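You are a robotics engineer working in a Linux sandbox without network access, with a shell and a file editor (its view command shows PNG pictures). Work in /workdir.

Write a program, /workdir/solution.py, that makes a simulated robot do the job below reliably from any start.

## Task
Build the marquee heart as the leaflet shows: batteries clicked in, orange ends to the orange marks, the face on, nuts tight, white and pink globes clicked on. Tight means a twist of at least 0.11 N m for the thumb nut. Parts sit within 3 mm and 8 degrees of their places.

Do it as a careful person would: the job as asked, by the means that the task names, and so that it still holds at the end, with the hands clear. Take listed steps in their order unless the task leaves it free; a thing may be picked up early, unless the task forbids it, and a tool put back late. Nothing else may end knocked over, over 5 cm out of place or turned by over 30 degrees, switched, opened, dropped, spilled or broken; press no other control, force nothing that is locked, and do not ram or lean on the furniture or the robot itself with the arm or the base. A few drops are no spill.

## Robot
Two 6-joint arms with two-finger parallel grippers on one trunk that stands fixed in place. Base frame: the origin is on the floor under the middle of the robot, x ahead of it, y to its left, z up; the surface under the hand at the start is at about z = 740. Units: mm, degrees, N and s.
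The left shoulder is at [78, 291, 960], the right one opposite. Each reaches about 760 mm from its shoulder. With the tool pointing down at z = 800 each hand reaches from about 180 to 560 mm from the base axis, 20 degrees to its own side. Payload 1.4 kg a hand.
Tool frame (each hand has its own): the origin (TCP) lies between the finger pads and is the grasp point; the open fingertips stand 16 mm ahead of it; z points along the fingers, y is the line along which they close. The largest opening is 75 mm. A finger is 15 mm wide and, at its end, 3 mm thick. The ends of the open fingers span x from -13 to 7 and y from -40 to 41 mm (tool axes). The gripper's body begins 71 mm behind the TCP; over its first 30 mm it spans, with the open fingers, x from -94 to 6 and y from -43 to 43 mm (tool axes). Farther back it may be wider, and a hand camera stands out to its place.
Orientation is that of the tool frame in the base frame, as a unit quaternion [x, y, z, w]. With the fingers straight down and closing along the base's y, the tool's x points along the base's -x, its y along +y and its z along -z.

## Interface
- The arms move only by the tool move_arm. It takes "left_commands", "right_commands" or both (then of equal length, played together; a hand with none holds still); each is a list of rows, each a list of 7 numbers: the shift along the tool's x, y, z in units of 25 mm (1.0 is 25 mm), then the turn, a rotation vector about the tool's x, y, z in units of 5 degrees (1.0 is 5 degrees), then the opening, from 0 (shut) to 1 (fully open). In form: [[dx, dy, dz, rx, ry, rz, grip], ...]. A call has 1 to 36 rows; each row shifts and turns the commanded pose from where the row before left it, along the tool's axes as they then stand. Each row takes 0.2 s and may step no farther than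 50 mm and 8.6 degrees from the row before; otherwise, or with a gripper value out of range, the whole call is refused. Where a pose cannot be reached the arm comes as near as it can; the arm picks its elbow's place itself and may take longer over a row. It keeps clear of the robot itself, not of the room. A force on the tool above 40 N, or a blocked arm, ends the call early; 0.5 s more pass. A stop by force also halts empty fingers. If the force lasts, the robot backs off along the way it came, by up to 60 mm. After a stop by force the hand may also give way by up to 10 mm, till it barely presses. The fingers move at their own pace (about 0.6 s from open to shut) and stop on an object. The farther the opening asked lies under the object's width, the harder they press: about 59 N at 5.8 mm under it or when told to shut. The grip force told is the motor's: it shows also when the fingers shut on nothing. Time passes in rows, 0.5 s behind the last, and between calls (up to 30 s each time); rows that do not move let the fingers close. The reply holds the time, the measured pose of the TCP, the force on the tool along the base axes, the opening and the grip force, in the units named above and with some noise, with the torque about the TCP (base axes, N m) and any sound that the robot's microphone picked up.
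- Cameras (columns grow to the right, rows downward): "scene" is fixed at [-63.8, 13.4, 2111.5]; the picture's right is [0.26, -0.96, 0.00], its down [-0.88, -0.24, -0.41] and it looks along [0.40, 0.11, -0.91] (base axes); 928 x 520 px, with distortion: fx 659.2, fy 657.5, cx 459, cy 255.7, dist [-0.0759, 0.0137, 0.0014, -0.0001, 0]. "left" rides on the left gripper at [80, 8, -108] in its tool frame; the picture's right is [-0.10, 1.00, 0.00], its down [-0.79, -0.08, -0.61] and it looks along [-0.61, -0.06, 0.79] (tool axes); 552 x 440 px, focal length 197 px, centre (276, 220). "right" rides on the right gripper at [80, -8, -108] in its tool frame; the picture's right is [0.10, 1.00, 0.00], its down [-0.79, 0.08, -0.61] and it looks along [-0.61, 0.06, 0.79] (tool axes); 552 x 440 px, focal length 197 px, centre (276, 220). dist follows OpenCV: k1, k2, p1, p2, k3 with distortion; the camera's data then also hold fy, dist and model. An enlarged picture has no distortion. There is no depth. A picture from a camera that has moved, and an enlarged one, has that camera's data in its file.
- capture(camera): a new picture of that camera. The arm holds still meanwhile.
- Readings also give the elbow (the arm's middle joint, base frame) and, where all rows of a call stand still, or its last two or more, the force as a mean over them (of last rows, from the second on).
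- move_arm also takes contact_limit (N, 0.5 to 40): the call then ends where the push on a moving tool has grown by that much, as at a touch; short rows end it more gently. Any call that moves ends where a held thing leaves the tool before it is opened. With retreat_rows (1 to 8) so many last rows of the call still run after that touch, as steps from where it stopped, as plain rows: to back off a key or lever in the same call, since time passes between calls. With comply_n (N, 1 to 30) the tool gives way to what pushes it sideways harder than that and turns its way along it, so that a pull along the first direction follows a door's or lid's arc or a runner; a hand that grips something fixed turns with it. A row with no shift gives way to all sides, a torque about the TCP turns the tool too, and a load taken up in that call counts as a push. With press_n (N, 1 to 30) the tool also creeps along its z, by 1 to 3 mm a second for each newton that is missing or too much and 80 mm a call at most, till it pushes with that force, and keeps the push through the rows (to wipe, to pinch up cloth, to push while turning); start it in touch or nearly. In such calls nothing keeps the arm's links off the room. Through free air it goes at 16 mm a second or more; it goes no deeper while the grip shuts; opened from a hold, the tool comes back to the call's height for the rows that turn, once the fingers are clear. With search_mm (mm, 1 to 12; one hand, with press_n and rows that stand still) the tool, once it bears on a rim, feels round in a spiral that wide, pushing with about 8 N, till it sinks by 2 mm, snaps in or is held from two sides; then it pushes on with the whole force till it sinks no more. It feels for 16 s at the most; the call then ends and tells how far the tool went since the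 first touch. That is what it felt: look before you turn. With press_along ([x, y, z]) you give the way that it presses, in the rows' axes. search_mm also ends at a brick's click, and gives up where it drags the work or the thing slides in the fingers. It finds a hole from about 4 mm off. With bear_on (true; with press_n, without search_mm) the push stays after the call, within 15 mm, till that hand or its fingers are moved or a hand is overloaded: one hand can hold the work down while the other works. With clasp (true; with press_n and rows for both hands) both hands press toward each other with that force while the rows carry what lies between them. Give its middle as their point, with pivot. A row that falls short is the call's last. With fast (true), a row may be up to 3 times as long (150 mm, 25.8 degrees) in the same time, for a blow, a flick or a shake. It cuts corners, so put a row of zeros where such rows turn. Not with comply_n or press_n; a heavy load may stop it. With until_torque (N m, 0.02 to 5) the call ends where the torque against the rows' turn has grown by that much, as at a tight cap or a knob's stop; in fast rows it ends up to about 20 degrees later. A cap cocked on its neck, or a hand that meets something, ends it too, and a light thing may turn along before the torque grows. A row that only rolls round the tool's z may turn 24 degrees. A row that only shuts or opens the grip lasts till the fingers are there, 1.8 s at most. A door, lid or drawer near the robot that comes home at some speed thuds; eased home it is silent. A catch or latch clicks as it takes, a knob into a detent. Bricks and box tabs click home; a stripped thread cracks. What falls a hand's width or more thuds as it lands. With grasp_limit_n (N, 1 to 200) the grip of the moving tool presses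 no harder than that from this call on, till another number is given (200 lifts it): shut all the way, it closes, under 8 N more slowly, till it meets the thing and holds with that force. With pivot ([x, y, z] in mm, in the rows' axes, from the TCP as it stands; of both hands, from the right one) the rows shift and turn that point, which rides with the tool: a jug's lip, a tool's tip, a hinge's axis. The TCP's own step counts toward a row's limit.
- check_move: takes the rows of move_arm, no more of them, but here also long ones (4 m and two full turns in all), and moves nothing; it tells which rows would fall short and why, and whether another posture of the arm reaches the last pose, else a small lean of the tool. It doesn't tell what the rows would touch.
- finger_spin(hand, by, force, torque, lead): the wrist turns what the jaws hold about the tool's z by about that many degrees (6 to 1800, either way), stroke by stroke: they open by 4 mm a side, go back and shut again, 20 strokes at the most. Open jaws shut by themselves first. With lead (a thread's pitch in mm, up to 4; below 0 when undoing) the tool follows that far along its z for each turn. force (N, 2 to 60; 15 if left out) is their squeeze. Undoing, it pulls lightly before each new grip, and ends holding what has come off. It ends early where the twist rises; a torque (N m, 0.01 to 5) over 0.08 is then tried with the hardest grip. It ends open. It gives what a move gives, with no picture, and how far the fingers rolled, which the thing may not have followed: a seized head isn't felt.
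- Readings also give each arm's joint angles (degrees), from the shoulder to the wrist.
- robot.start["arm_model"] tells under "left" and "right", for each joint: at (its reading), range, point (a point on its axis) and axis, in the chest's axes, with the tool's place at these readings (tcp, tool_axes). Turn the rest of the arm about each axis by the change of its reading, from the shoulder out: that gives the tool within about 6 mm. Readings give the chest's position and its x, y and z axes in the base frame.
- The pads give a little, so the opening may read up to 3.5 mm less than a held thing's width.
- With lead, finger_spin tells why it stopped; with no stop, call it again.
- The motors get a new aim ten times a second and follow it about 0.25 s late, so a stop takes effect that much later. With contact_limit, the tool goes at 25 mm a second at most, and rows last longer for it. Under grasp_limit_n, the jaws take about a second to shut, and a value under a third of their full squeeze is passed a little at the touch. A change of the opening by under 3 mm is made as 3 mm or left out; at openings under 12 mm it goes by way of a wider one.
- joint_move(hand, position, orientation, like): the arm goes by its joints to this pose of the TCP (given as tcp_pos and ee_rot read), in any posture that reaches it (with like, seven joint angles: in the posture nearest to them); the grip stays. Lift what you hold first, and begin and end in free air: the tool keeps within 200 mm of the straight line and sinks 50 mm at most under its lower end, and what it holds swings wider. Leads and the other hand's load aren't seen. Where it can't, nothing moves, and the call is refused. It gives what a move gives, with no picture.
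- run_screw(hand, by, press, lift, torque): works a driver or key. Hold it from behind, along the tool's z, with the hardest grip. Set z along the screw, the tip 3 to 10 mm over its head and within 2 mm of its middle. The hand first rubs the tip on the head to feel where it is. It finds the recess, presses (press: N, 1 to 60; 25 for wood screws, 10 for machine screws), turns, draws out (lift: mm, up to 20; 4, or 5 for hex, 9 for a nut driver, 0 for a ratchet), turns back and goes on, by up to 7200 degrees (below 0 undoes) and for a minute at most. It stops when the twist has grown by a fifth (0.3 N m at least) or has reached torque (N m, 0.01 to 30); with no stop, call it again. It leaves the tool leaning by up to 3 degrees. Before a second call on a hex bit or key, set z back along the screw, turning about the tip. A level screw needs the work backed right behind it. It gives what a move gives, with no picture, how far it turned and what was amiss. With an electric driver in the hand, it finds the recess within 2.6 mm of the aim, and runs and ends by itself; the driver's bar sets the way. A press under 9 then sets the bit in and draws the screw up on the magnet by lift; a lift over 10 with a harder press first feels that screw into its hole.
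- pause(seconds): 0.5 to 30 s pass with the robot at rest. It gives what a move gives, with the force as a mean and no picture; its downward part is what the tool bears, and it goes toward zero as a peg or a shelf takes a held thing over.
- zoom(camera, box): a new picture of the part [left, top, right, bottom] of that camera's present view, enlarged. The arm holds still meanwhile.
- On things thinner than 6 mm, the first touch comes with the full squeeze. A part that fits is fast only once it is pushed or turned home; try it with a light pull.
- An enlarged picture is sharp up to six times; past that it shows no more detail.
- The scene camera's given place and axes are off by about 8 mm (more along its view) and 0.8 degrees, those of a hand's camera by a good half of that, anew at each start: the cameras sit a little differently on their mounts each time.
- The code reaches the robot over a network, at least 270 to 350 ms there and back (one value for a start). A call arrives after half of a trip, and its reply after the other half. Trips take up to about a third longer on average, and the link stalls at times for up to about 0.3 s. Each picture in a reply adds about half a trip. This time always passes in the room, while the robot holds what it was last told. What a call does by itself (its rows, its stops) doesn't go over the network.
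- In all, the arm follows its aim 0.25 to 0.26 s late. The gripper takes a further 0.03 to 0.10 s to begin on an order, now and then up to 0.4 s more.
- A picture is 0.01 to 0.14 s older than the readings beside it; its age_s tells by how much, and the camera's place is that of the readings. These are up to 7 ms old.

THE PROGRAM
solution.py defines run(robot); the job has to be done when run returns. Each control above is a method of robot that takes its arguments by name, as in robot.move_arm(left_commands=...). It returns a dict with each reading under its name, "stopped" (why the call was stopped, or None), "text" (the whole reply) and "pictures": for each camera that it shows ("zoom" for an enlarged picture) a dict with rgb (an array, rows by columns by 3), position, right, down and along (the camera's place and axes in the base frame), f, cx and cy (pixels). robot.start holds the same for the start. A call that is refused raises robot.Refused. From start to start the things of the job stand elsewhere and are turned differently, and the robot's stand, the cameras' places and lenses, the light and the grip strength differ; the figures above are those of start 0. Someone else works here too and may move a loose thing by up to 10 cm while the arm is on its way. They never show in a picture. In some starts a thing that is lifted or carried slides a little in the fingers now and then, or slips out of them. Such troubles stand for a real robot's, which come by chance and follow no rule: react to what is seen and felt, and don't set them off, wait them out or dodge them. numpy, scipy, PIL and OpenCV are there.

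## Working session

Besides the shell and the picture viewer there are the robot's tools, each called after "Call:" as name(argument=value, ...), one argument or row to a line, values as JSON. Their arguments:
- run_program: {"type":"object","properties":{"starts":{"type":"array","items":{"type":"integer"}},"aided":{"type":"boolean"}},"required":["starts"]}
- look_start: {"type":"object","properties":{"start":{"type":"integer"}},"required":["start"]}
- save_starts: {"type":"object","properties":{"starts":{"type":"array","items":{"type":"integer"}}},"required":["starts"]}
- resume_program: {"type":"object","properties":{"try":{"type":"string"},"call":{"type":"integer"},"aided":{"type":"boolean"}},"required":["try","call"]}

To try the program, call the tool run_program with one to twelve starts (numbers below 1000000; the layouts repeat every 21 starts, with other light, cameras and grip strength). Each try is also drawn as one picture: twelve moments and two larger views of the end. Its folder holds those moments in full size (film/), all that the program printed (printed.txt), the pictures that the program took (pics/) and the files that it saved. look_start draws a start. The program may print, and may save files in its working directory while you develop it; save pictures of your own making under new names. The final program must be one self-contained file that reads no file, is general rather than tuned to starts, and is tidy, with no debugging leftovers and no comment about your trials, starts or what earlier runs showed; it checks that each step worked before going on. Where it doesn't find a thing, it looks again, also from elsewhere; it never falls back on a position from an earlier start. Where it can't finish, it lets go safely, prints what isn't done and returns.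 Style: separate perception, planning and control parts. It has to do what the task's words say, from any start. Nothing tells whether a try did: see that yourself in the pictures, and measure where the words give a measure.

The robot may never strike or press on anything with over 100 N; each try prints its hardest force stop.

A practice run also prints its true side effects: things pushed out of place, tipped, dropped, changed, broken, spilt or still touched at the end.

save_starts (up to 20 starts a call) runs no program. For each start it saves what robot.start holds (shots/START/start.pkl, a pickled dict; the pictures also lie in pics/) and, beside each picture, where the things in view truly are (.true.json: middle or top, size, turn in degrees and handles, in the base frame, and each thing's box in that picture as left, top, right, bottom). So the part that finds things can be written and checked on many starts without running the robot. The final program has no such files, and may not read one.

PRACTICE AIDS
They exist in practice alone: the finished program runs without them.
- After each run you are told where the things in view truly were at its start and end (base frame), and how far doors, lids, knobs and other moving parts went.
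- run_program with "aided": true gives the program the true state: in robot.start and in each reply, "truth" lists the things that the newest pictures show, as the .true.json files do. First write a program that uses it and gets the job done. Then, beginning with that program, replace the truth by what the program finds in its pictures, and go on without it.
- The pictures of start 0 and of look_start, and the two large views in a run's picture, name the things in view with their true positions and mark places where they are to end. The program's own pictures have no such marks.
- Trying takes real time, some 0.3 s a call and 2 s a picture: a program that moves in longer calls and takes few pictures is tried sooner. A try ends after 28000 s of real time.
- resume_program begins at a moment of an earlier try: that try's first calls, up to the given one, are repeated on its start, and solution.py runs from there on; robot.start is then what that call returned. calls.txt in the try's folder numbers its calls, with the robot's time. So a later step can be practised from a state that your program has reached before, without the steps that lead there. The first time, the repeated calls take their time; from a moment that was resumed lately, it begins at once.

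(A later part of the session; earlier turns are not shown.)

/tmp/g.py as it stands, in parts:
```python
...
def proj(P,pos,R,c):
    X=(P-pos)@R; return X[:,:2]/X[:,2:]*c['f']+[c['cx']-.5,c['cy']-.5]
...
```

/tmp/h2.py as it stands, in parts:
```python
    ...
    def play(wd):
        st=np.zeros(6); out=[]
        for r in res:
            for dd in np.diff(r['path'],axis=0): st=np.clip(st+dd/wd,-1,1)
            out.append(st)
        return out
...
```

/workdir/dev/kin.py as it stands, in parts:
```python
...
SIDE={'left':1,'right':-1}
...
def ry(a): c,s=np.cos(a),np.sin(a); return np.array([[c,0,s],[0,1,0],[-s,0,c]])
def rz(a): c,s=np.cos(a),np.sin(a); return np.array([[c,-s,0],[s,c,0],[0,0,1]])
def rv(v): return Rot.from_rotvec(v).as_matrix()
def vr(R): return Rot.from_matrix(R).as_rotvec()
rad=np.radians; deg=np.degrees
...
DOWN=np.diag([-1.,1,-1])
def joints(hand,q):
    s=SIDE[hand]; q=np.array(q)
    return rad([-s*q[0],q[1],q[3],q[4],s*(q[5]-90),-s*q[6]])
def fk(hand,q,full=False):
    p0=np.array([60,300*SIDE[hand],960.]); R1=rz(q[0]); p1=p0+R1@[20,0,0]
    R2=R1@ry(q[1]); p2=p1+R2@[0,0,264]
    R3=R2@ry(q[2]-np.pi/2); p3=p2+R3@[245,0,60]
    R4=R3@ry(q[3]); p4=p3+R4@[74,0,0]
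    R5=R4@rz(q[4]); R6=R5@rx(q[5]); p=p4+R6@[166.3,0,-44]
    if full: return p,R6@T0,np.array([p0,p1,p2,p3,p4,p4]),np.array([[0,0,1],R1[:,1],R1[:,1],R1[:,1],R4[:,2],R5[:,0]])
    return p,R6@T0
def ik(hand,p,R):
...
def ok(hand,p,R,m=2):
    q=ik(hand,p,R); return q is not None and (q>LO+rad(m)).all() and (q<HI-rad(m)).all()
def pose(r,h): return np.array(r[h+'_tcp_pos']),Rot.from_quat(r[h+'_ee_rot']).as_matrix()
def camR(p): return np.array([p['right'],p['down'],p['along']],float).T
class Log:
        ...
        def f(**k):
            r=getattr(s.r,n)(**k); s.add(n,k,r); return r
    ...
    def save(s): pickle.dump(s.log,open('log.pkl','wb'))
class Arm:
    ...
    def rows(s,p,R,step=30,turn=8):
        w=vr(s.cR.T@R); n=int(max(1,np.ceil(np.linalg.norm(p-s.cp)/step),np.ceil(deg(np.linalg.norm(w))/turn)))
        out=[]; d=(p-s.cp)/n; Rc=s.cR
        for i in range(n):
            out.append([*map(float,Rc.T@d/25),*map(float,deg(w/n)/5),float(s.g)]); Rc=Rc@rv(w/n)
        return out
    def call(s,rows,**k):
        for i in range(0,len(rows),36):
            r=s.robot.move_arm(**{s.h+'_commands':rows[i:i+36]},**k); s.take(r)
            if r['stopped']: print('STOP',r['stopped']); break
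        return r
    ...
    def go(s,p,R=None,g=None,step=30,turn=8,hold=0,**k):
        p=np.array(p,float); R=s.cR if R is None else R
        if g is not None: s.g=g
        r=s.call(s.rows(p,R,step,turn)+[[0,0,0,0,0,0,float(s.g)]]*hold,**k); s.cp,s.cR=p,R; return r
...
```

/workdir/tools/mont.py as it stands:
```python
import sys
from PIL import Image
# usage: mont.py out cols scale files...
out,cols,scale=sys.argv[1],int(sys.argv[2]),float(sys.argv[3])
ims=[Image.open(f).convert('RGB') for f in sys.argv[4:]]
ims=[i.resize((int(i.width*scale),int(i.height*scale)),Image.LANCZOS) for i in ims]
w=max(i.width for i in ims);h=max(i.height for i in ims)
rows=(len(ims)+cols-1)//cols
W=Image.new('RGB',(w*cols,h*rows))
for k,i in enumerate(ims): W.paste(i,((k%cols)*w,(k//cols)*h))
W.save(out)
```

```bash
cd /workdir && cat > /tmp/h3.py <<'EOF'
src=open('/tmp/h2.py').read().split("    feats=")[0]+'''
    F=play(.15)
    def fun(x,mode):
        out=[]
        W=(M*[1+x[27]/100,1+x[28]/100,1]+[0,0,x[29]])@rz(rad(f['yaw']+x[14])).T+[f['centre'][0]+x[12],f['centre'][1]+x[13],740]
        for r,ft in list(zip(res,F))[1:]:
            q=r['q2']+rad(x[:6])+rad(x[15:21])*r['g']+rad(x[21:27])*ft
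            if mode in(1,): q=q+rad(x[33:39])*np.sin(r['q2'])+rad(x[39:45])*np.cos(r['q2'])
            if mode==2: q=q+rad(x[33:39])*r['dq']
            p,R=fk('left',q); p=p+R@(pm+x[6:9]); R=R@rv(rad(x[9:12]))@Rm
            if mode==3:
                B=rv(rad(x[33:36])); o=np.array([60,300,900]); p=B@(p-o)+o+x[36:39]; R=B@R
            c=dict(r['c']); 
            if mode>=4: c['f']*=1+x[30]/100; c['cx']+=x[31]; c['cy']+=x[32]
            U=proj(W[r['k']],p,R,c)
            if mode==5: 
                n=(U-[276,220])/197; U=U+(U-[276,220])*x[33]/100*(n**2).sum(1)[:,None]
            out.append((U-r['uv']).ravel())
        return np.r_[np.concatenate(out),x[12:15]*.3,x*0.01]
    for mode in range(6):
        s=least_squares(fun,np.zeros(45),args=(mode,),loss='soft_l1',f_scale=.3,max_nfev=25); x=s.x
        print(mode,'px %.3f'%(1.48*np.median(abs(s.fun[:-48]))),'flex',x[16:20],'play',x[21:27],'sc',x[27:33],x[33:45])
'''
exec(src)
EOF
python3 /tmp/h3.py
```

```text
0 px 0.265 flex [ 0.07 -0.    0.57  0.39] play [-0.14 -0.04 -0.   -0.02 -0.07 -0.03] sc [-1.78 -1.71  0.76  0.    0.    0.  ] [0. 0. 0. 0. 0. 0. 0. 0. 0. 0. 0. 0.]
1 px 0.238 flex [ 0.08 -0.07  1.08 -3.98] play [-0.13 -0.02  0.01 -0.02 -0.07 -0.  ] sc [-1.49 -1.42 -2.92  0.   -0.    0.  ] [-0.04  0.3  -0.38  1.35 -2.64 -0.03 -0.47  0.9  -0.24  0.21  0.62 -0.06]
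2 px 0.251 flex [ 0.08 -0.01  0.55  0.37] play [-0.09 -0.02 -0.01 -0.01 -0.06 -0.11] sc [-1.73 -1.69  1.03  0.   -0.   -0.  ] [ 0.27  0.05  0.03  0.05  0.04 -0.17  0.    0.    0.    0.    0.    0.  ]
3 px 0.260 flex [0.07 0.01 0.65 0.82] play [-0.14 -0.03 -0.   -0.02 -0.07 -0.04] sc [-1.99 -1.98  0.47  0.   -0.    0.  ] [-0.06 -0.58 -0.07  2.32  7.76 -0.47  0.    0.    0.    0.    0.    0.  ]
4 px 0.266 flex [ 0.07 -0.    0.56  0.37] play [-0.14 -0.03 -0.   -0.02 -0.07 -0.04] sc [-1.78 -1.7   0.72 -0.1   0.25  0.15] [0. 0. 0. 0. 0. 0. 0. 0. 0. 0. 0. 0.]
5 px 0.267 flex [ 0.07 -0.    0.56  0.37] play [-0.14 -0.03 -0.   -0.02 -0.07 -0.04] sc [-1.79 -1.71  0.72 -0.13  0.25  0.24] [-0.06  0.    0.    0.    0.    0.    0.    0.    0.    0.    0.    0.  ]
0 px 0.331 flex [0.14 0.01 0.6  1.23] play [-0.1  -0.03 -0.   -0.02 -0.03 -0.03] sc [-1.63 -1.52  3.13  0.    0.    0.  ] [0. 0. 0. 0. 0. 0. 0. 0. 0. 0. 0. 0.]
1 px 0.257 flex [ 0.19 -0.32  1.22  2.36] play [-0.1  -0.03  0.01 -0.02 -0.04 -0.05] sc [-1.74 -1.71  1.68 -0.    0.    0.  ] [-0.11 -1.79  0.07  1.28  1.08  0.01  1.63 -0.69  0.27  0.34 -0.89  0.05]
2 px 0.296 flex [0.12 0.01 0.67 1.28] play [-0.11  0.03 -0.01 -0.04 -0.    0.02] sc [-1.56 -1.48  1.85 -0.    0.    0.  ] [ 0.    0.1   0.03 -0.04  0.1   0.1   0.    0.    0.    0.    0.    0.  ]
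3 px 0.335 flex [0.15 0.   0.59 1.13] play [-0.1  -0.03 -0.   -0.02 -0.03 -0.03] sc [-1.6  -1.5   1.66 -0.   -0.    0.  ] [-0.07  0.18 -0.31  6.24  3.44 -1.65  0.    0.    0.    0.    0.    0.  ]
4 px 0.319 flex [ 0.15 -0.01  0.67  1.34] play [-0.1  -0.03 -0.   -0.02 -0.03 -0.03] sc [-1.7  -1.6   3.77  0.5   0.37  0.3 ] [0. 0. 0. 0. 0. 0. 0. 0. 0. 0. 0. 0.]
5 px 0.319 flex [ 0.15 -0.01  0.67  1.34] play [-0.1  -0.03 -0.   -0.02 -0.03 -0.03] sc [-1.71 -1.6   3.74  0.41  0.33  0.44] [-0.11  0.    0.    0.    0.    0.    0.    0.    0.    0.    0.    0.  ]
0 px 0.329 flex [0.12 0.13 0.38 0.51] play [-0.15 -0.07 -0.03 -0.04 -0.04 -0.03] sc [-2.26 -2.24 -0.18  0.    0.    0.  ] [0. 0. 0. 0. 0. 0. 0. 0. 0. 0. 0. 0.]
1 px 0.225 flex [ 0.   -0.01  1.33 -3.32] play [-0.15 -0.02 -0.01 -0.03 -0.04 -0.01] sc [-1.43 -1.39 -6.95  0.    0.    0.  ] [ 0.54  0.91 -0.78  2.13 -2.39 -0.06  0.43  1.11  0.07  0.43 -0.44 -0.04]
2 px 0.292 flex [0.1  0.13 0.48 0.58] play [-0.14 -0.04 -0.02 -0.06 -0.02 -0.02] sc [-2.18 -2.16 -0.87  0.    0.   -0.  ] [ 0.06  0.07  0.08 -0.07  0.06  0.06  0.    0.    0.    0.    0.    0.  ]
3 px 0.296 flex [0.11 0.13 0.49 1.  ] play [-0.15 -0.07 -0.04 -0.04 -0.03 -0.03] sc [-2.51 -2.42  0.33 -0.    0.    0.  ] [-0.04 -0.69  0.2  -3.52  9.03 -0.33  0.    0.    0.    0.    0.    0.  ]
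4 px 0.322 flex [0.12 0.14 0.36 0.52] play [-0.15 -0.07 -0.03 -0.03 -0.03 -0.03] sc [-2.28 -2.24 -0.43  0.04 -0.46  0.07] [0. 0. 0. 0. 0. 0. 0. 0. 0. 0. 0. 0.]
5 px 0.328 flex [0.12 0.14 0.37 0.52] play [-0.15 -0.07 -0.03 -0.03 -0.03 -0.03] sc [-2.28 -2.23 -0.37  0.14 -0.44 -0.24] [0.25 0.   0.   0.   0.   0.   0.   0.   0.   0.   0.   0.  ]
```

```bash
cd /workdir
cat > dev/e3.py <<'EOF'
def run(robot):
    robot=Log(robot)
    try: main(robot)
    finally: robot.save()
from PIL import Image
def sproj(c,P):
    X=(np.array(P)-c['position'])@camR(c); n=X[:2]/X[2]; r2=n@n; k=c['dist']
    return n*(1+k[0]*r2+k[1]*r2*r2)*[c['f'],c['fy']]+[c['cx'],c['cy']]
def jgo(A,p,R,g=None):
    q0=ik(A.h,A.cp,A.cR); q1=ik(A.h,np.array(p,float),R); assert ok(A.h,np.array(p,float),R),(p,q1)
    if g is not None: A.g=g
    n=int(abs(q1-q0).sum()/rad(5))+1; rows=[]
    P=[fk(A.h,q0+(q1-q0)*s) for s in np.linspace(0,1,200)]; i=0
    while i<199:
        j=i+1
        while j<199 and np.linalg.norm(P[j+1][0]-P[i][0])<45 and deg(np.linalg.norm(vr(P[i][1].T@P[j+1][1])))<8.4: j+=1
        rows+=A.rows(*P[j],step=50,turn=8.6); A.cp,A.cR=P[j]; i=j
    A.call(rows)
def main(robot):
    L=Arm(robot,'left'); Rr=Arm(robot,'right'); sc=robot.start['pictures']['scene']
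    def z(name,cam,box):
        robot.tag=name; r=robot.zoom(camera=cam,box=[int(b) for b in box]); Image.fromarray(r['pictures']['zoom']['rgb']).save(name+'.png'); robot.tag=None
    def sz(name,P,h):
        u=sproj(sc,P); z(name,'scene',[u[0]-h*1.79,u[1]-h,u[0]+h*1.79,u[1]+h])
    p=np.array([420,-120,1000.]); v=(p-sc['position']); v/=np.linalg.norm(v)
    zz=np.array([0,-1,0.]); zz-=v*(v@zz); zz/=np.linalg.norm(zz)
    Ra=np.c_[np.cross(v,zz),v,zz]; Rb=np.c_[v,np.cross(zz,v),zz]
    for nm,R in (('side',Ra),('front',Rb)):
        for g in (1,0.32,0):
            jgo(L,p,R,g); L.go(L.cp,hold=3); sz(f'{nm}{g}',p-zz*40,45)
            if g==1: sz(f'{nm}_all',p-zz*110,100)
            if nm=='front': z(f'tips{g}','left',[184,147,368,293])
    jgo(L,[420,150,900],DOWN,1)
    c=np.array([512,153,760.]); k=0
    for tilt,az,roll,h in ((0,0,0,210),(0,0,80,210),(0,0,-100,210),(25,0,0,190),(25,90,0,190),(25,-90,0,190),(20,180,0,190),(35,60,70,200),(35,-80,-90,200),(25,-60,60,200)):
        t=rad(tilt); a=rad(az); R=rv([t*np.sin(a),-t*np.cos(a),0])@rz(rad(roll))@DOWN
        look=R@np.array([-0.4,0,0.92]); p=c-look*h-R@[80,8,-108]; p[2]=max(p[2],835)
        if not ok('left',p,R): print('no',tilt,az,roll); continue
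        jgo(L,p,R); L.go(L.cp); z(f'box{k}','left',[138,40,414,260]); k+=1
    jgo(L,[400,300,880],DOWN)
    for nm,c,t in (('glob',[495,-305,752],10),('nut',[370,-305,745],15),('bat',[386,-75,755],10),('peg',[461,-207,760],20),('pink',[369,-236,760],0)):
        c=np.array(c,float); az=np.arctan2(c[1]+300,c[0]-60)
        for k,roll in enumerate((0,80)):
            R=rz(az+rad(roll))@ry(-rad(t))@DOWN; p=c-R@[-20,0,62]
            jgo(Rr,p,R); z(f'{nm}{k}','right',[184,120,368,266])
    robot.tag='fr'
    q=ik('left',L.cp,L.cR)
    for s in [0.15]*14+[-0.15]*20+[0.3]*10:
        q=q+rad(s); L.go(*fk('left',q)); robot.log[-1][1]['qc']=q
EOF
cat dev/kin.py dev/e3.py > solution.py
```

```text
(no output)
```

Call:
run_program(
  starts=[12],
  aided=true,
)

```text
start 12: the program ran to its end; ended at 160 s after 113 calls; force stops 0; side effects: none; picture: runs/007_start12/film.png
truly, at the start (base frame, mm): heart back box middle [512.0, 153.0, 758.0], turned -110.0 degrees; red heart face middle [618.0, 483.0, 749.0], turned 166.0 degrees; white globe middle [672.0, -81.0, 752.0], turned 102.0 degrees; pink globe middle [663.0, -146.0, 752.0], turned 87.0 degrees; white globe middle [537.0, -186.0, 760.0], turned -14.0 degrees; pink globe middle [647.0, -230.0, 752.0], turned 139.0 degrees; white globe middle [569.0, -101.0, 761.0], turned -80.0 degrees; pink globe middle [369.0, -236.0, 760.0], turned -50.0 degrees; white globe middle [461.0, -207.0, 760.0], turned 156.0 degrees; pink globe middle [585.0, -169.0, 760.0], turned 34.0 degrees; white globe middle [621.0, -60.0, 752.0], turned -129.0 degrees; pink globe middle [327.0, -150.0, 752.0], turned -14.0 degrees; white globe middle [495.0, -305.0, 752.0], turned -172.0 degrees; pink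 globe middle [658.0, -291.0, 752.0], turned -99.0 degrees; battery middle [386.0, -31.0, 755.0], turned 0.0 degrees; battery middle [386.0, -75.0, 755.0], turned 0.0 degrees
truly, at the end (base frame, mm): heart back box middle [512.0, 153.0, 758.0], turned -110.0 degrees; red heart face middle [618.0, 483.0, 749.0], turned 166.0 degrees; white globe middle [672.0, -81.0, 752.0], turned 102.0 degrees; pink globe middle [663.0, -146.0, 752.0], turned 87.0 degrees; white globe middle [537.0, -186.0, 760.0], turned -14.0 degrees; pink globe middle [647.0, -230.0, 752.0], turned 139.0 degrees; white globe middle [569.0, -101.0, 761.0], turned -80.0 degrees; pink globe middle [369.0, -236.0, 760.0], turned -50.0 degrees; white globe middle [461.0, -207.0, 760.0], turned 156.0 degrees; pink globe middle [585.0, -169.0, 760.0], turned 34.0 degrees; white globe middle [621.0, -60.0, 752.0], turned -129.0 degrees; pink globe middle [327.0, -150.0, 752.0], turned -14.0 degrees; white globe middle [495.0, -305.0, 752.0], turned -172.0 degrees; pink globe middle [658.0, -291.0, 752.0], turned -99.0 degrees; battery middle [386.0, -31.0, 755.0], turned 0.0 degrees; battery middle [386.0, -75.0, 755.0], turned 0.0 degrees
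no 25 90 0
no 20 180 0
```

```bash
cd /workdir; d=$(ls -d runs/*start12 | tail -1); cd $d; python3 ../../tools/mont.py /tmp/a.png 2 1 side_all.png front_all.png side1.png front1.png side0.32.png front0.32.png
```

```text
(no output)
```

View /tmp/a.png

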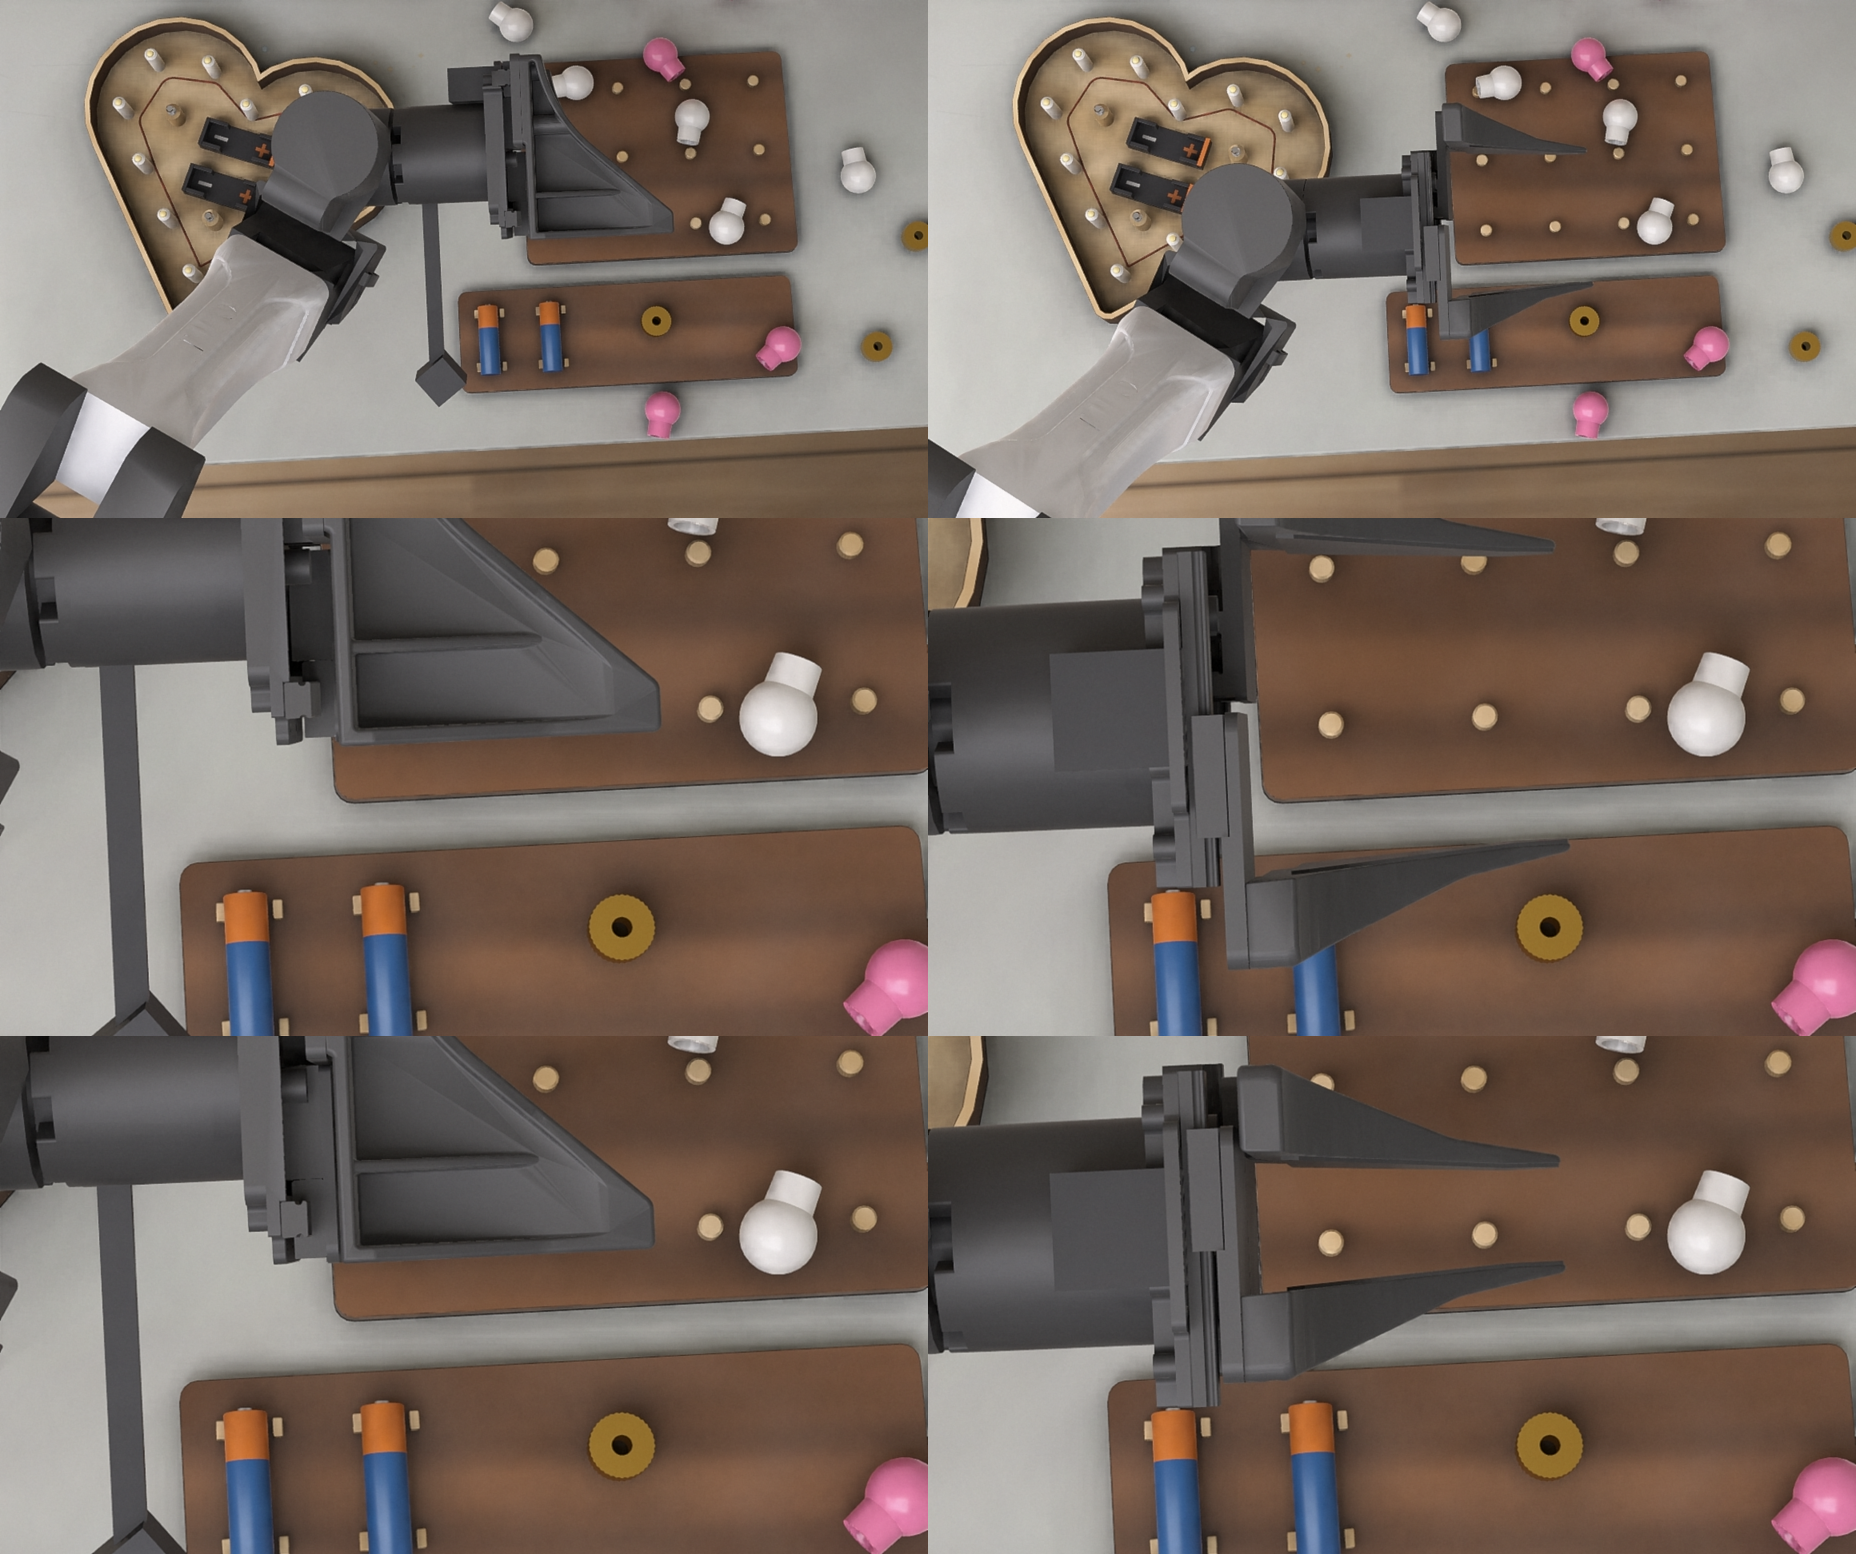

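```bash
cd /workdir
cd runs/007_start12; python3 ../../tools/mont.py /tmp/a.png 3 1 box0.png box3.png box5.png box6.png glob0.png glob1.png nut1.png bat0.png peg0.png tips1.png tips0.32.png tips0.png
cd /workdir; python3 - <<'EOF'
exec(open('dev/kin.py').read())
log=pickle.load(open('runs/007_start12/log.pkl','rb'))
def fuse(r,h):
    q=joints(h,r[h+'_joint angles']); p,R=pose(r,h)
    def f(x):
        P,Q,J,A=fk(h,x,True); return np.r_[(P-p)/.1,deg(vr(Q@R.T))/.04,deg(x-q)/.04,(J[2]-r[h+'_elbow'])/.1]
    return least_squares(f,q).x
q0=None
for n,k,r,t,_ in log:
    if 'qc' in k:
        q=fuse(r,'left')
        if q0 is None: q0=q
        print(deg(q-q0),deg(k['qc']-q)); q0=q
EOF
```

```text
[0. 0. 0. 0. 0. 0.] [ 0.08 -0.2  -0.04  0.37  0.26  0.18]
[ 0.06 -0.01  0.45  0.53  0.12  0.03] [ 0.17 -0.04 -0.34 -0.01  0.29  0.29]
[ 0.17 -0.05  0.04 -0.14  0.19  0.07] [ 0.15  0.16 -0.23  0.28  0.25  0.37]
[-0.03  0.01  0.03  0.2   0.22 -0.01] [ 0.33  0.3  -0.11  0.23  0.18  0.53]
[0.12 0.03 0.24 0.41 0.07 0.33] [ 0.36  0.42 -0.2  -0.03  0.26  0.36]
[ 0.36  0.02  0.04 -0.04 -0.02  0.11] [ 0.15  0.55 -0.09  0.16  0.43  0.4 ]
[0.07 0.03 0.06 0.14 0.41 0.3 ] [ 0.23  0.66 -0.    0.17  0.17  0.25]
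[ 0.24  0.15  0.06  0.08 -0.06  0.11] [0.15 0.66 0.08 0.24 0.38 0.29]
[0.03 0.32 0.27 0.36 0.31 0.  ] [ 0.27  0.5  -0.04  0.03  0.23  0.44]
[ 0.02  0.24 -0.09  0.12  0.01  0.01] [0.39 0.4  0.21 0.06 0.37 0.58]
[ 0.22 -0.01  0.41  0.04  0.38  0.37] [ 0.32  0.56 -0.05  0.17  0.13  0.36]
[ 0.16  0.19  0.01  0.22 -0.02  0.07] [0.31 0.52 0.09 0.1  0.31 0.44]
[ 0.11  0.01  0.2  -0.02  0.34  0.04] [0.35 0.66 0.03 0.26 0.11 0.54]
[0.04 0.33 0.1  0.3  0.01 0.06] [0.47 0.48 0.09 0.12 0.25 0.63]
[-0.02 -0.   -0.01  0.06 -0.04 -0.05] [ 0.34  0.33 -0.05 -0.1   0.14  0.54]
[-0.01  0.03 -0.16  0.01 -0.01 -0.01] [ 0.2   0.15 -0.04 -0.26  0.    0.39]
[-0.07 -0.01 -0.13 -0.19 -0.04  0.01] [ 0.13  0.01 -0.06 -0.22 -0.11  0.23]
[-0.11 -0.01  0.   -0.08 -0.01 -0.  ] [ 0.09 -0.12 -0.22 -0.29 -0.25  0.08]
[-0.01  0.01 -0.09 -0.13 -0.38  0.01] [-0.05 -0.29 -0.28 -0.32 -0.03 -0.08]
[-0.22 -0.04 -0.42 -0.18  0.11 -0.15] [ 0.02 -0.39 -0.01 -0.29 -0.29 -0.07]
[-0.05  0.02 -0.01 -0.26 -0.38  0.09] [-0.08 -0.57 -0.15 -0.18 -0.06 -0.31]
[-0.21 -0.07 -0.14 -0.27  0.09 -0.53] [-0.02 -0.65 -0.16 -0.07 -0.31  0.07]
[-0.1  -0.05 -0.07 -0.17 -0.26 -0.04] [-0.07 -0.74 -0.24 -0.05 -0.2  -0.05]
[-0.12 -0.16 -0.18 -0.09 -0.04 -0.12] [-0.1  -0.74 -0.21 -0.11 -0.3  -0.08]
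[-0.25 -0.27 -0.07 -0.4  -0.19 -0.21] [-0.   -0.62 -0.29  0.14 -0.26 -0.02]
[-0.   -0.01 -0.07  0.08 -0.37  0.  ] [-0.15 -0.76 -0.38 -0.09 -0.04 -0.17]
[-0.19 -0.09 -0.33 -0.1  -0.01 -0.14] [-0.11 -0.81 -0.2  -0.14 -0.17 -0.18]
[-0.08 -0.09 -0.03 -0.13 -0.29 -0.03] [-0.17 -0.87 -0.32 -0.15 -0.04 -0.3 ]
[-0.16 -0.04 -0.31 -0.02 -0.03 -0.08] [-0.16 -0.97 -0.17 -0.28 -0.16 -0.37]
[-0.26 -0.45 -0.04 -0.66 -0.28 -0.27] [-0.05 -0.67 -0.27  0.23 -0.03 -0.25]
[-0.15  0.   -0.25  0.19  0.05 -0.14] [-0.05 -0.82 -0.17 -0.11 -0.23 -0.26]
[-0.06 -0.05 -0.03 -0.46 -0.37  0.03] [-0.14 -0.92 -0.29  0.21 -0.01 -0.44]
[-0.24 -0.16 -0.26  0.04  0.13 -0.6 ] [-0.05 -0.91 -0.18  0.02 -0.29  0.01]
[-0.02 -0.15 -0.05 -0.13 -0.33  0.04] [-0.18 -0.91 -0.28  0.   -0.11 -0.19]
[ 0.18  0.02  0.02 -0.04 -0.03  0.02] [-0.06 -0.63 -0.    0.34  0.22  0.09]
[ 0.09 -0.    0.08  0.34  0.38 -0.01] [ 0.16 -0.32  0.21  0.3   0.13  0.4 ]
[0.09 0.01 0.03 0.3  0.27 0.04] [ 0.36 -0.03  0.49  0.3   0.17  0.66]
[0.33 0.   0.37 0.15 0.27 0.74] [0.34 0.26 0.42 0.46 0.2  0.21]
[0.18 0.27 0.39 0.32 0.3  0.09] [0.46 0.29 0.32 0.43 0.19 0.42]
[0.52 0.23 0.15 0.46 0.26 0.17] [0.24 0.36 0.47 0.28 0.24 0.56]
[0.18 0.32 0.39 0.22 0.38 0.46] [0.36 0.34 0.38 0.36 0.16 0.39]
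[0.34 0.45 0.47 0.73 0.44 0.19] [ 0.32  0.19  0.21 -0.07  0.02  0.5 ]
[ 0.45  0.01  0.1  -0.03 -0.07  0.37] [0.17 0.48 0.41 0.26 0.4  0.42]
[0.27 0.3  0.36 0.24 0.37 0.43] [0.2  0.48 0.35 0.31 0.33 0.29]
```

View /tmp/a.png

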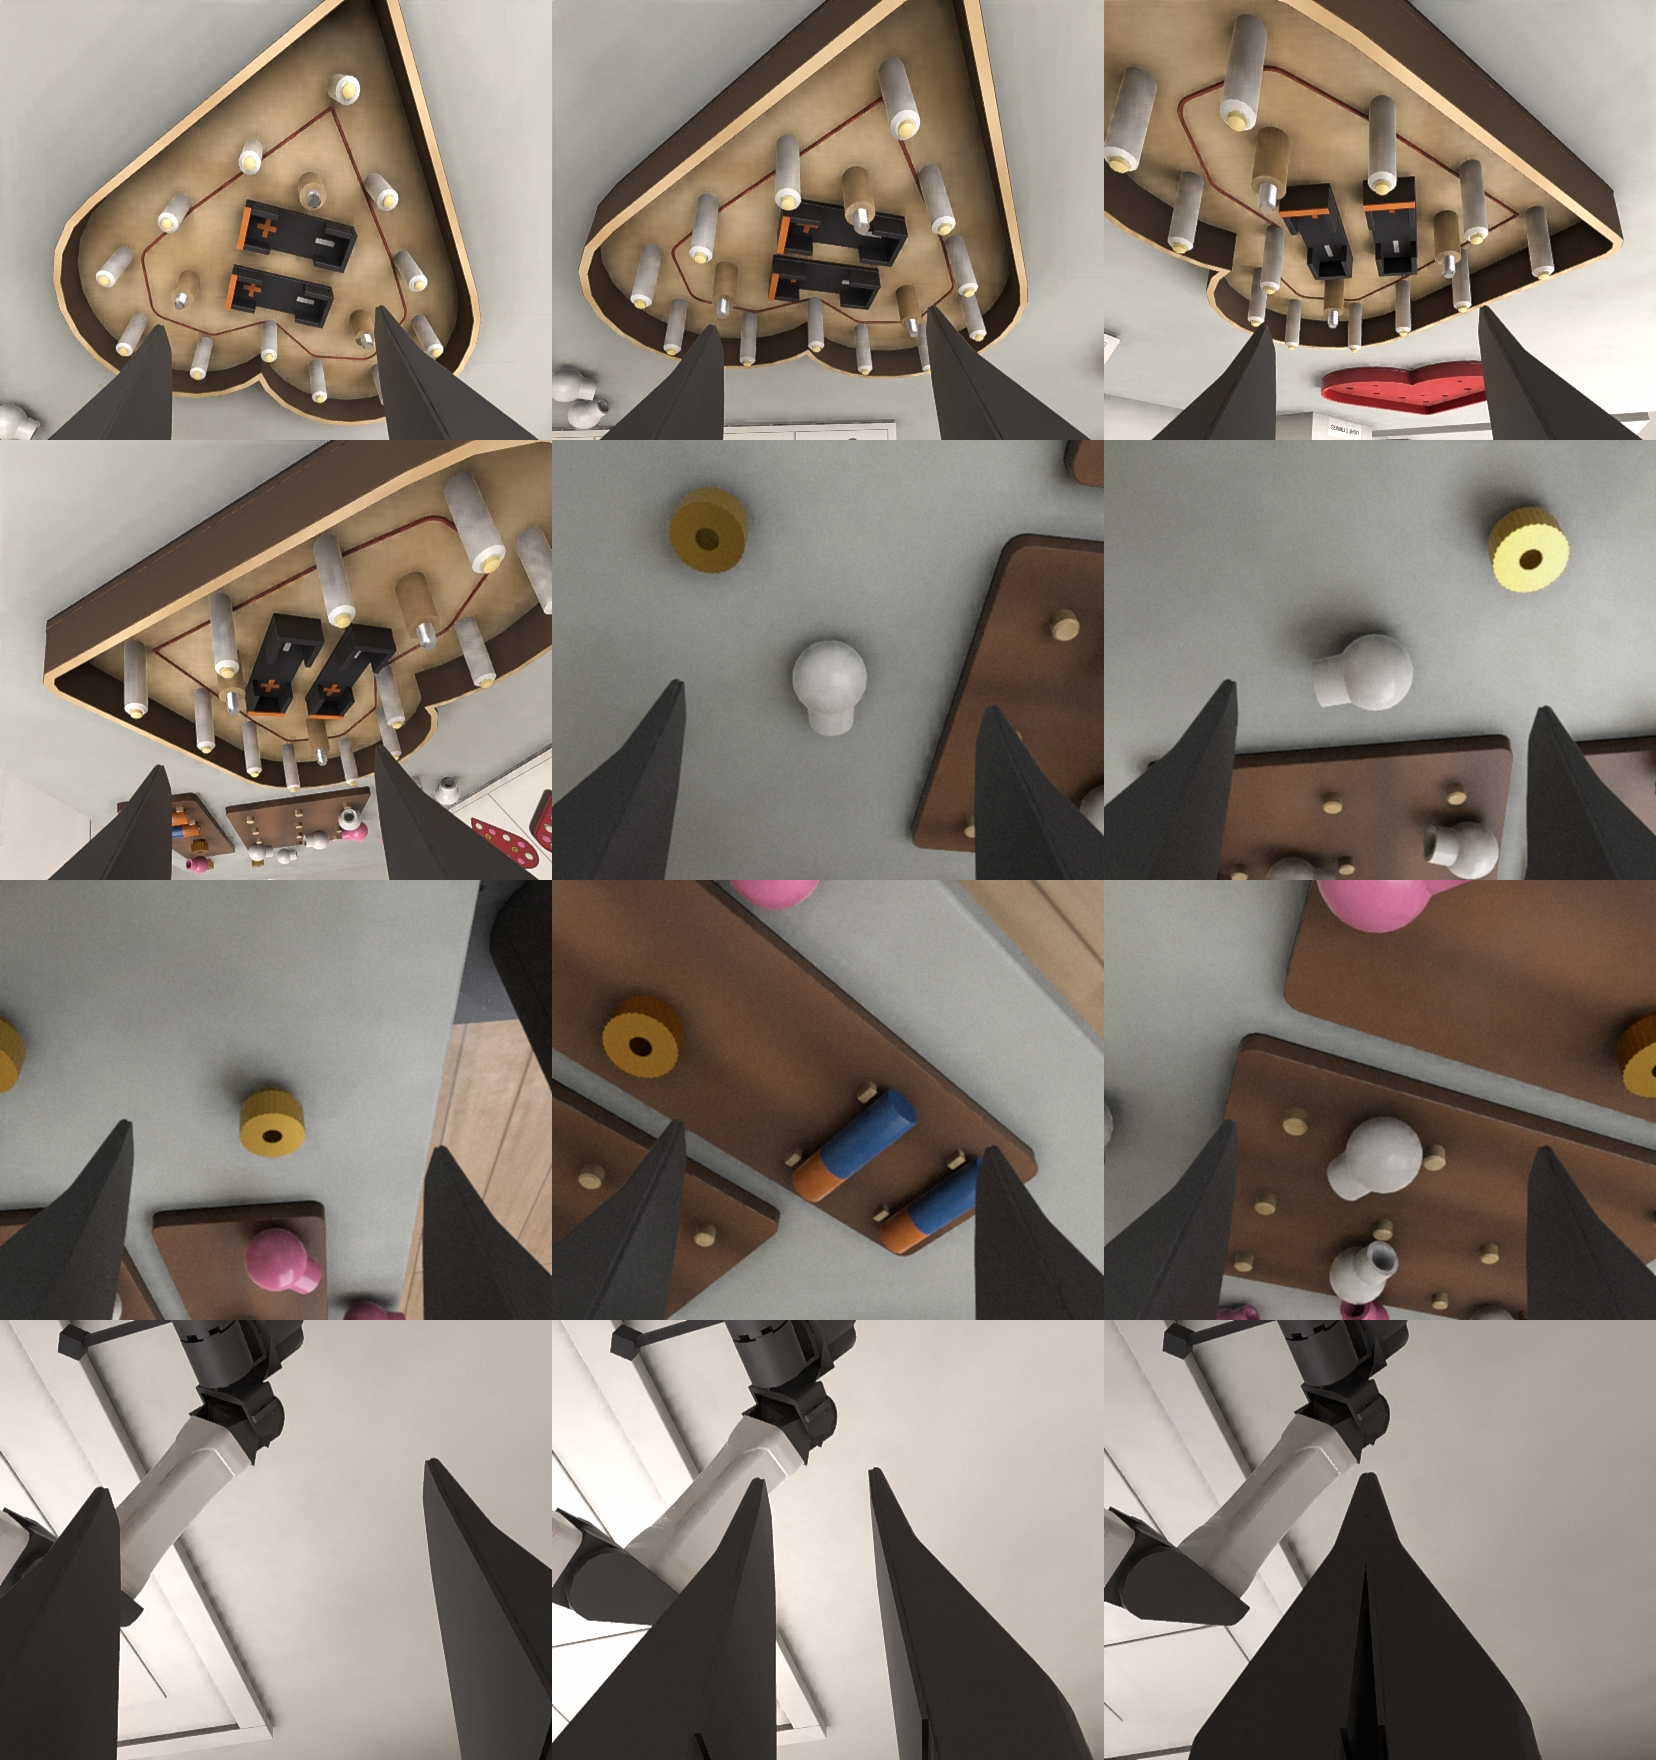

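```bash
cd /workdir && cat >> dev/kin.py <<'EOF'
def fuse(r,h):
    q=joints(h,r[h+'_joint angles']); p,R=pose(r,h)
    P,Q,J,A=fk(h,q,True)
    Jp=np.cross(A,P-J).T; Je=np.cross(A,J[2]-J).T*[1,1,0,0,0,0]
    M=np.r_[Jp/.1,A.T/rad(.04),np.eye(6)/rad(.04),Je/.1]
    e=np.r_[(p-P)/.1,vr(R@Q.T)/rad(.04),np.zeros(6),(r[h+'_elbow']-J[2])/.1]
    return q+np.linalg.lstsq(M,e,rcond=None)[0]
EOF
cat > dev/e4.py <<'EOF'
def run(robot):
    robot=Log(robot)
    try: main(robot)
    finally: robot.save()
def main(robot):
    AA=[Arm(robot,'left'),Arm(robot,'right')]; rng=np.random.default_rng(0)
    D=rad([.22,.62,.42,.25,.25,.3])
    def send(paths):
        k={}
        for A,qs in zip(AA,paths):
            rows=[]
            for q in qs:
                p,R=fk(A.h,q); rows+=A.rows(p,R,45,8.4); A.cp,A.cR=p,R
            A.qc=qs[-1]; k[A.h+'_commands']=rows
        n=max(map(len,k.values()))
        for v in k.values(): v+=[[0,0,0,0,0,0,1]]*(n-len(v))
        r=robot.move_arm(**k)
        for A in AA: A.q0=A.q; A.q=fuse(r,A.h); A.F=r[A.h+'_ft_force']
    for A in AA: A.q=fuse(robot.start,A.h); A.c=np.zeros(6)
    out=[]
    def rec(tag,T):
        for A,t in zip(AA,T): out.append((tag,A.h,t,A.q,A.qc,A.q0,fk(A.h,A.q)[0]-fk(A.h,t)[0],A.F))
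    pats={'d2':[2*(-1)**k*(1-k/8) for k in range(9)],'d3':[3*(-1)**k*(1-k/12) for k in range(13)],'s':[1.5*(-1)**k*(1-k/6) for k in range(7) for _ in range(2)],'d1.5':[1.6*(-1)**k*(1-k/12) for k in range(8)]+[0]}
    for it in range(7):
        for name in ['ff']+list(pats):
            P=[np.array([440,250*SIDE[A.h],880])+rng.uniform(-40,40,3) for A in AA]; R=rz(rng.uniform(-.3,.3))@ry(-.1)@DOWN
            for stage,n in (('a',3),('b',2)):
                T=[ik(A.h,p-[0,0,6*(stage=='b')],R) for A,p in zip(AA,P)]
                for j in range(n):
                    if name=='ff':
                        S=[np.clip((t-A.q)/rad(.12),-1,1) for A,t in zip(AA,T)]
                        send([[t+A.c+D*s] for A,t,s in zip(AA,T,S)])
                    else:
                        send([[t+A.c]+[t+A.c+D*a*[1,1,-1,1,1,1] for a in pats[name]] for A,t in zip(AA,T)])
                    for A,t in zip(AA,T): A.c=A.c+0.6*(t-A.q)
                    rec((name,stage,j),T)
            send([[A.qc] for A in AA]); rec((name,'h',0),[A.q0 for A in AA])
    pickle.dump(out,open('out.pkl','wb'))
EOF
cat dev/kin.py dev/e4.py > solution.py
```

```text
(no output)
```

Call:
run_program(
  starts=[12,4],
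  aided=true,
)

```text
start 12: the program ran to its end; ended at 546 s after 210 calls; force stops 0; side effects: none; picture: runs/008_start12/film.png
truly, at the start (base frame, mm): heart back box middle [512.0, 153.0, 758.0], turned -110.0 degrees; red heart face middle [618.0, 483.0, 749.0], turned 166.0 degrees; white globe middle [672.0, -81.0, 752.0], turned 102.0 degrees; pink globe middle [663.0, -146.0, 752.0], turned 87.0 degrees; white globe middle [537.0, -186.0, 760.0], turned -14.0 degrees; pink globe middle [647.0, -230.0, 752.0], turned 139.0 degrees; white globe middle [569.0, -101.0, 761.0], turned -80.0 degrees; pink globe middle [369.0, -236.0, 760.0], turned -50.0 degrees; white globe middle [461.0, -207.0, 760.0], turned 156.0 degrees; pink globe middle [585.0, -169.0, 760.0], turned 34.0 degrees; white globe middle [621.0, -60.0, 752.0], turned -129.0 degrees; pink globe middle [327.0, -150.0, 752.0], turned -14.0 degrees; white globe middle [495.0, -305.0, 752.0], turned -172.0 degrees; pink globe middle [658.0, -291.0, 752.0], turned -99.0 degrees; battery middle [386.0, -31.0, 755.0], turned 0.0 degrees; battery middle [386.0, -75.0, 755.0], turned 0.0 degrees
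truly, at the end (base frame, mm): heart back box middle [512.0, 153.0, 758.0], turned -110.0 degrees; red heart face middle [618.0, 483.0, 749.0], turned 166.0 degrees; white globe middle [672.0, -81.0, 752.0], turned 102.0 degrees; pink globe middle [663.0, -146.0, 752.0], turned 87.0 degrees; white globe middle [537.0, -186.0, 760.0], turned -14.0 degrees; pink globe middle [647.0, -230.0, 752.0], turned 139.0 degrees; white globe middle [569.0, -101.0, 761.0], turned -80.0 degrees; pink globe middle [369.0, -236.0, 760.0], turned -50.0 degrees; white globe middle [461.0, -207.0, 760.0], turned 156.0 degrees; pink globe middle [585.0, -169.0, 760.0], turned 34.0 degrees; white globe middle [621.0, -60.0, 752.0], turned -129.0 degrees; pink globe middle [327.0, -150.0, 752.0], turned -14.0 degrees; white globe middle [495.0, -305.0, 752.0], turned -172.0 degrees; battery middle [386.0, -31.0, 755.0], turned 0.0 degrees; battery middle [386.0, -75.0, 755.0], turned 0.0 degrees; thumb nut middle [392.0, -150.0, 755.0], turned -104.0 degrees

start 4: the program ran to its end; ended at 559 s after 210 calls; force stops 0; side effects: none; picture: runs/008_start4/film.png
truly, at the start (base frame, mm): heart back box middle [468.0, 185.0, 758.0], turned 96.0 degrees; red heart face middle [386.0, 503.0, 749.0], turned -51.0 degrees; white globe middle [265.0, -120.0, 760.0], turned -95.0 degrees; pink globe middle [370.0, 23.0, 752.0], turned 179.0 degrees; white globe middle [318.0, 183.0, 752.0], turned -73.0 degrees; pink globe middle [550.0, -155.0, 752.0], turned -20.0 degrees; white globe middle [254.0, -194.0, 760.0], turned 79.0 degrees; pink globe middle [514.0, -244.0, 752.0], turned 38.0 degrees; white globe middle [261.0, 137.0, 752.0], turned -118.0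 degrees; pink globe middle [333.0, -98.0, 759.0], turned -177.0 degrees; white globe middle [329.0, -184.0, 756.0], turned 43.0 degrees; pink globe middle [402.0, -129.0, 760.0], turned -154.0 degrees; white globe middle [575.0, -3.0, 752.0], turned -51.0 degrees; pink globe middle [256.0, -290.0, 752.0], turned -71.0 degrees; battery middle [286.0, 19.0, 755.0], turned 0.0 degrees; battery middle [286.0, -25.0, 755.0], turned 0.0 degrees
truly, at the end (base frame, mm): heart back box middle [468.0, 185.0, 758.0], turned 96.0 degrees; red heart face middle [386.0, 503.0, 749.0], turned -51.0 degrees; white globe middle [265.0, -120.0, 760.0], turned -95.0 degrees; pink globe middle [370.0, 23.0, 752.0], turned 179.0 degrees; white globe middle [318.0, 183.0, 752.0], turned -73.0 degrees; pink globe middle [550.0, -155.0, 752.0], turned -20.0 degrees; white globe middle [254.0, -194.0, 760.0], turned 79.0 degrees; pink globe middle [514.0, -244.0, 752.0], turned 38.0 degrees; white globe middle [261.0, 137.0, 752.0], turned -118.0 degrees; pink globe middle [333.0, -98.0, 759.0], turned -177.0 degrees; white globe middle [329.0, -184.0, 756.0], turned 43.0 degrees; pink globe middle [402.0, -129.0, 760.0], turned -154.0 degrees; white globe middle [575.0, -3.0, 752.0], turned -51.0 degrees; pink globe middle [256.0, -290.0, 752.0], turned -71.0 degrees; battery middle [286.0, 19.0, 755.0], turned 0.0 degrees; battery middle [286.0, -25.0, 755.0], turned 0.0 degrees
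```

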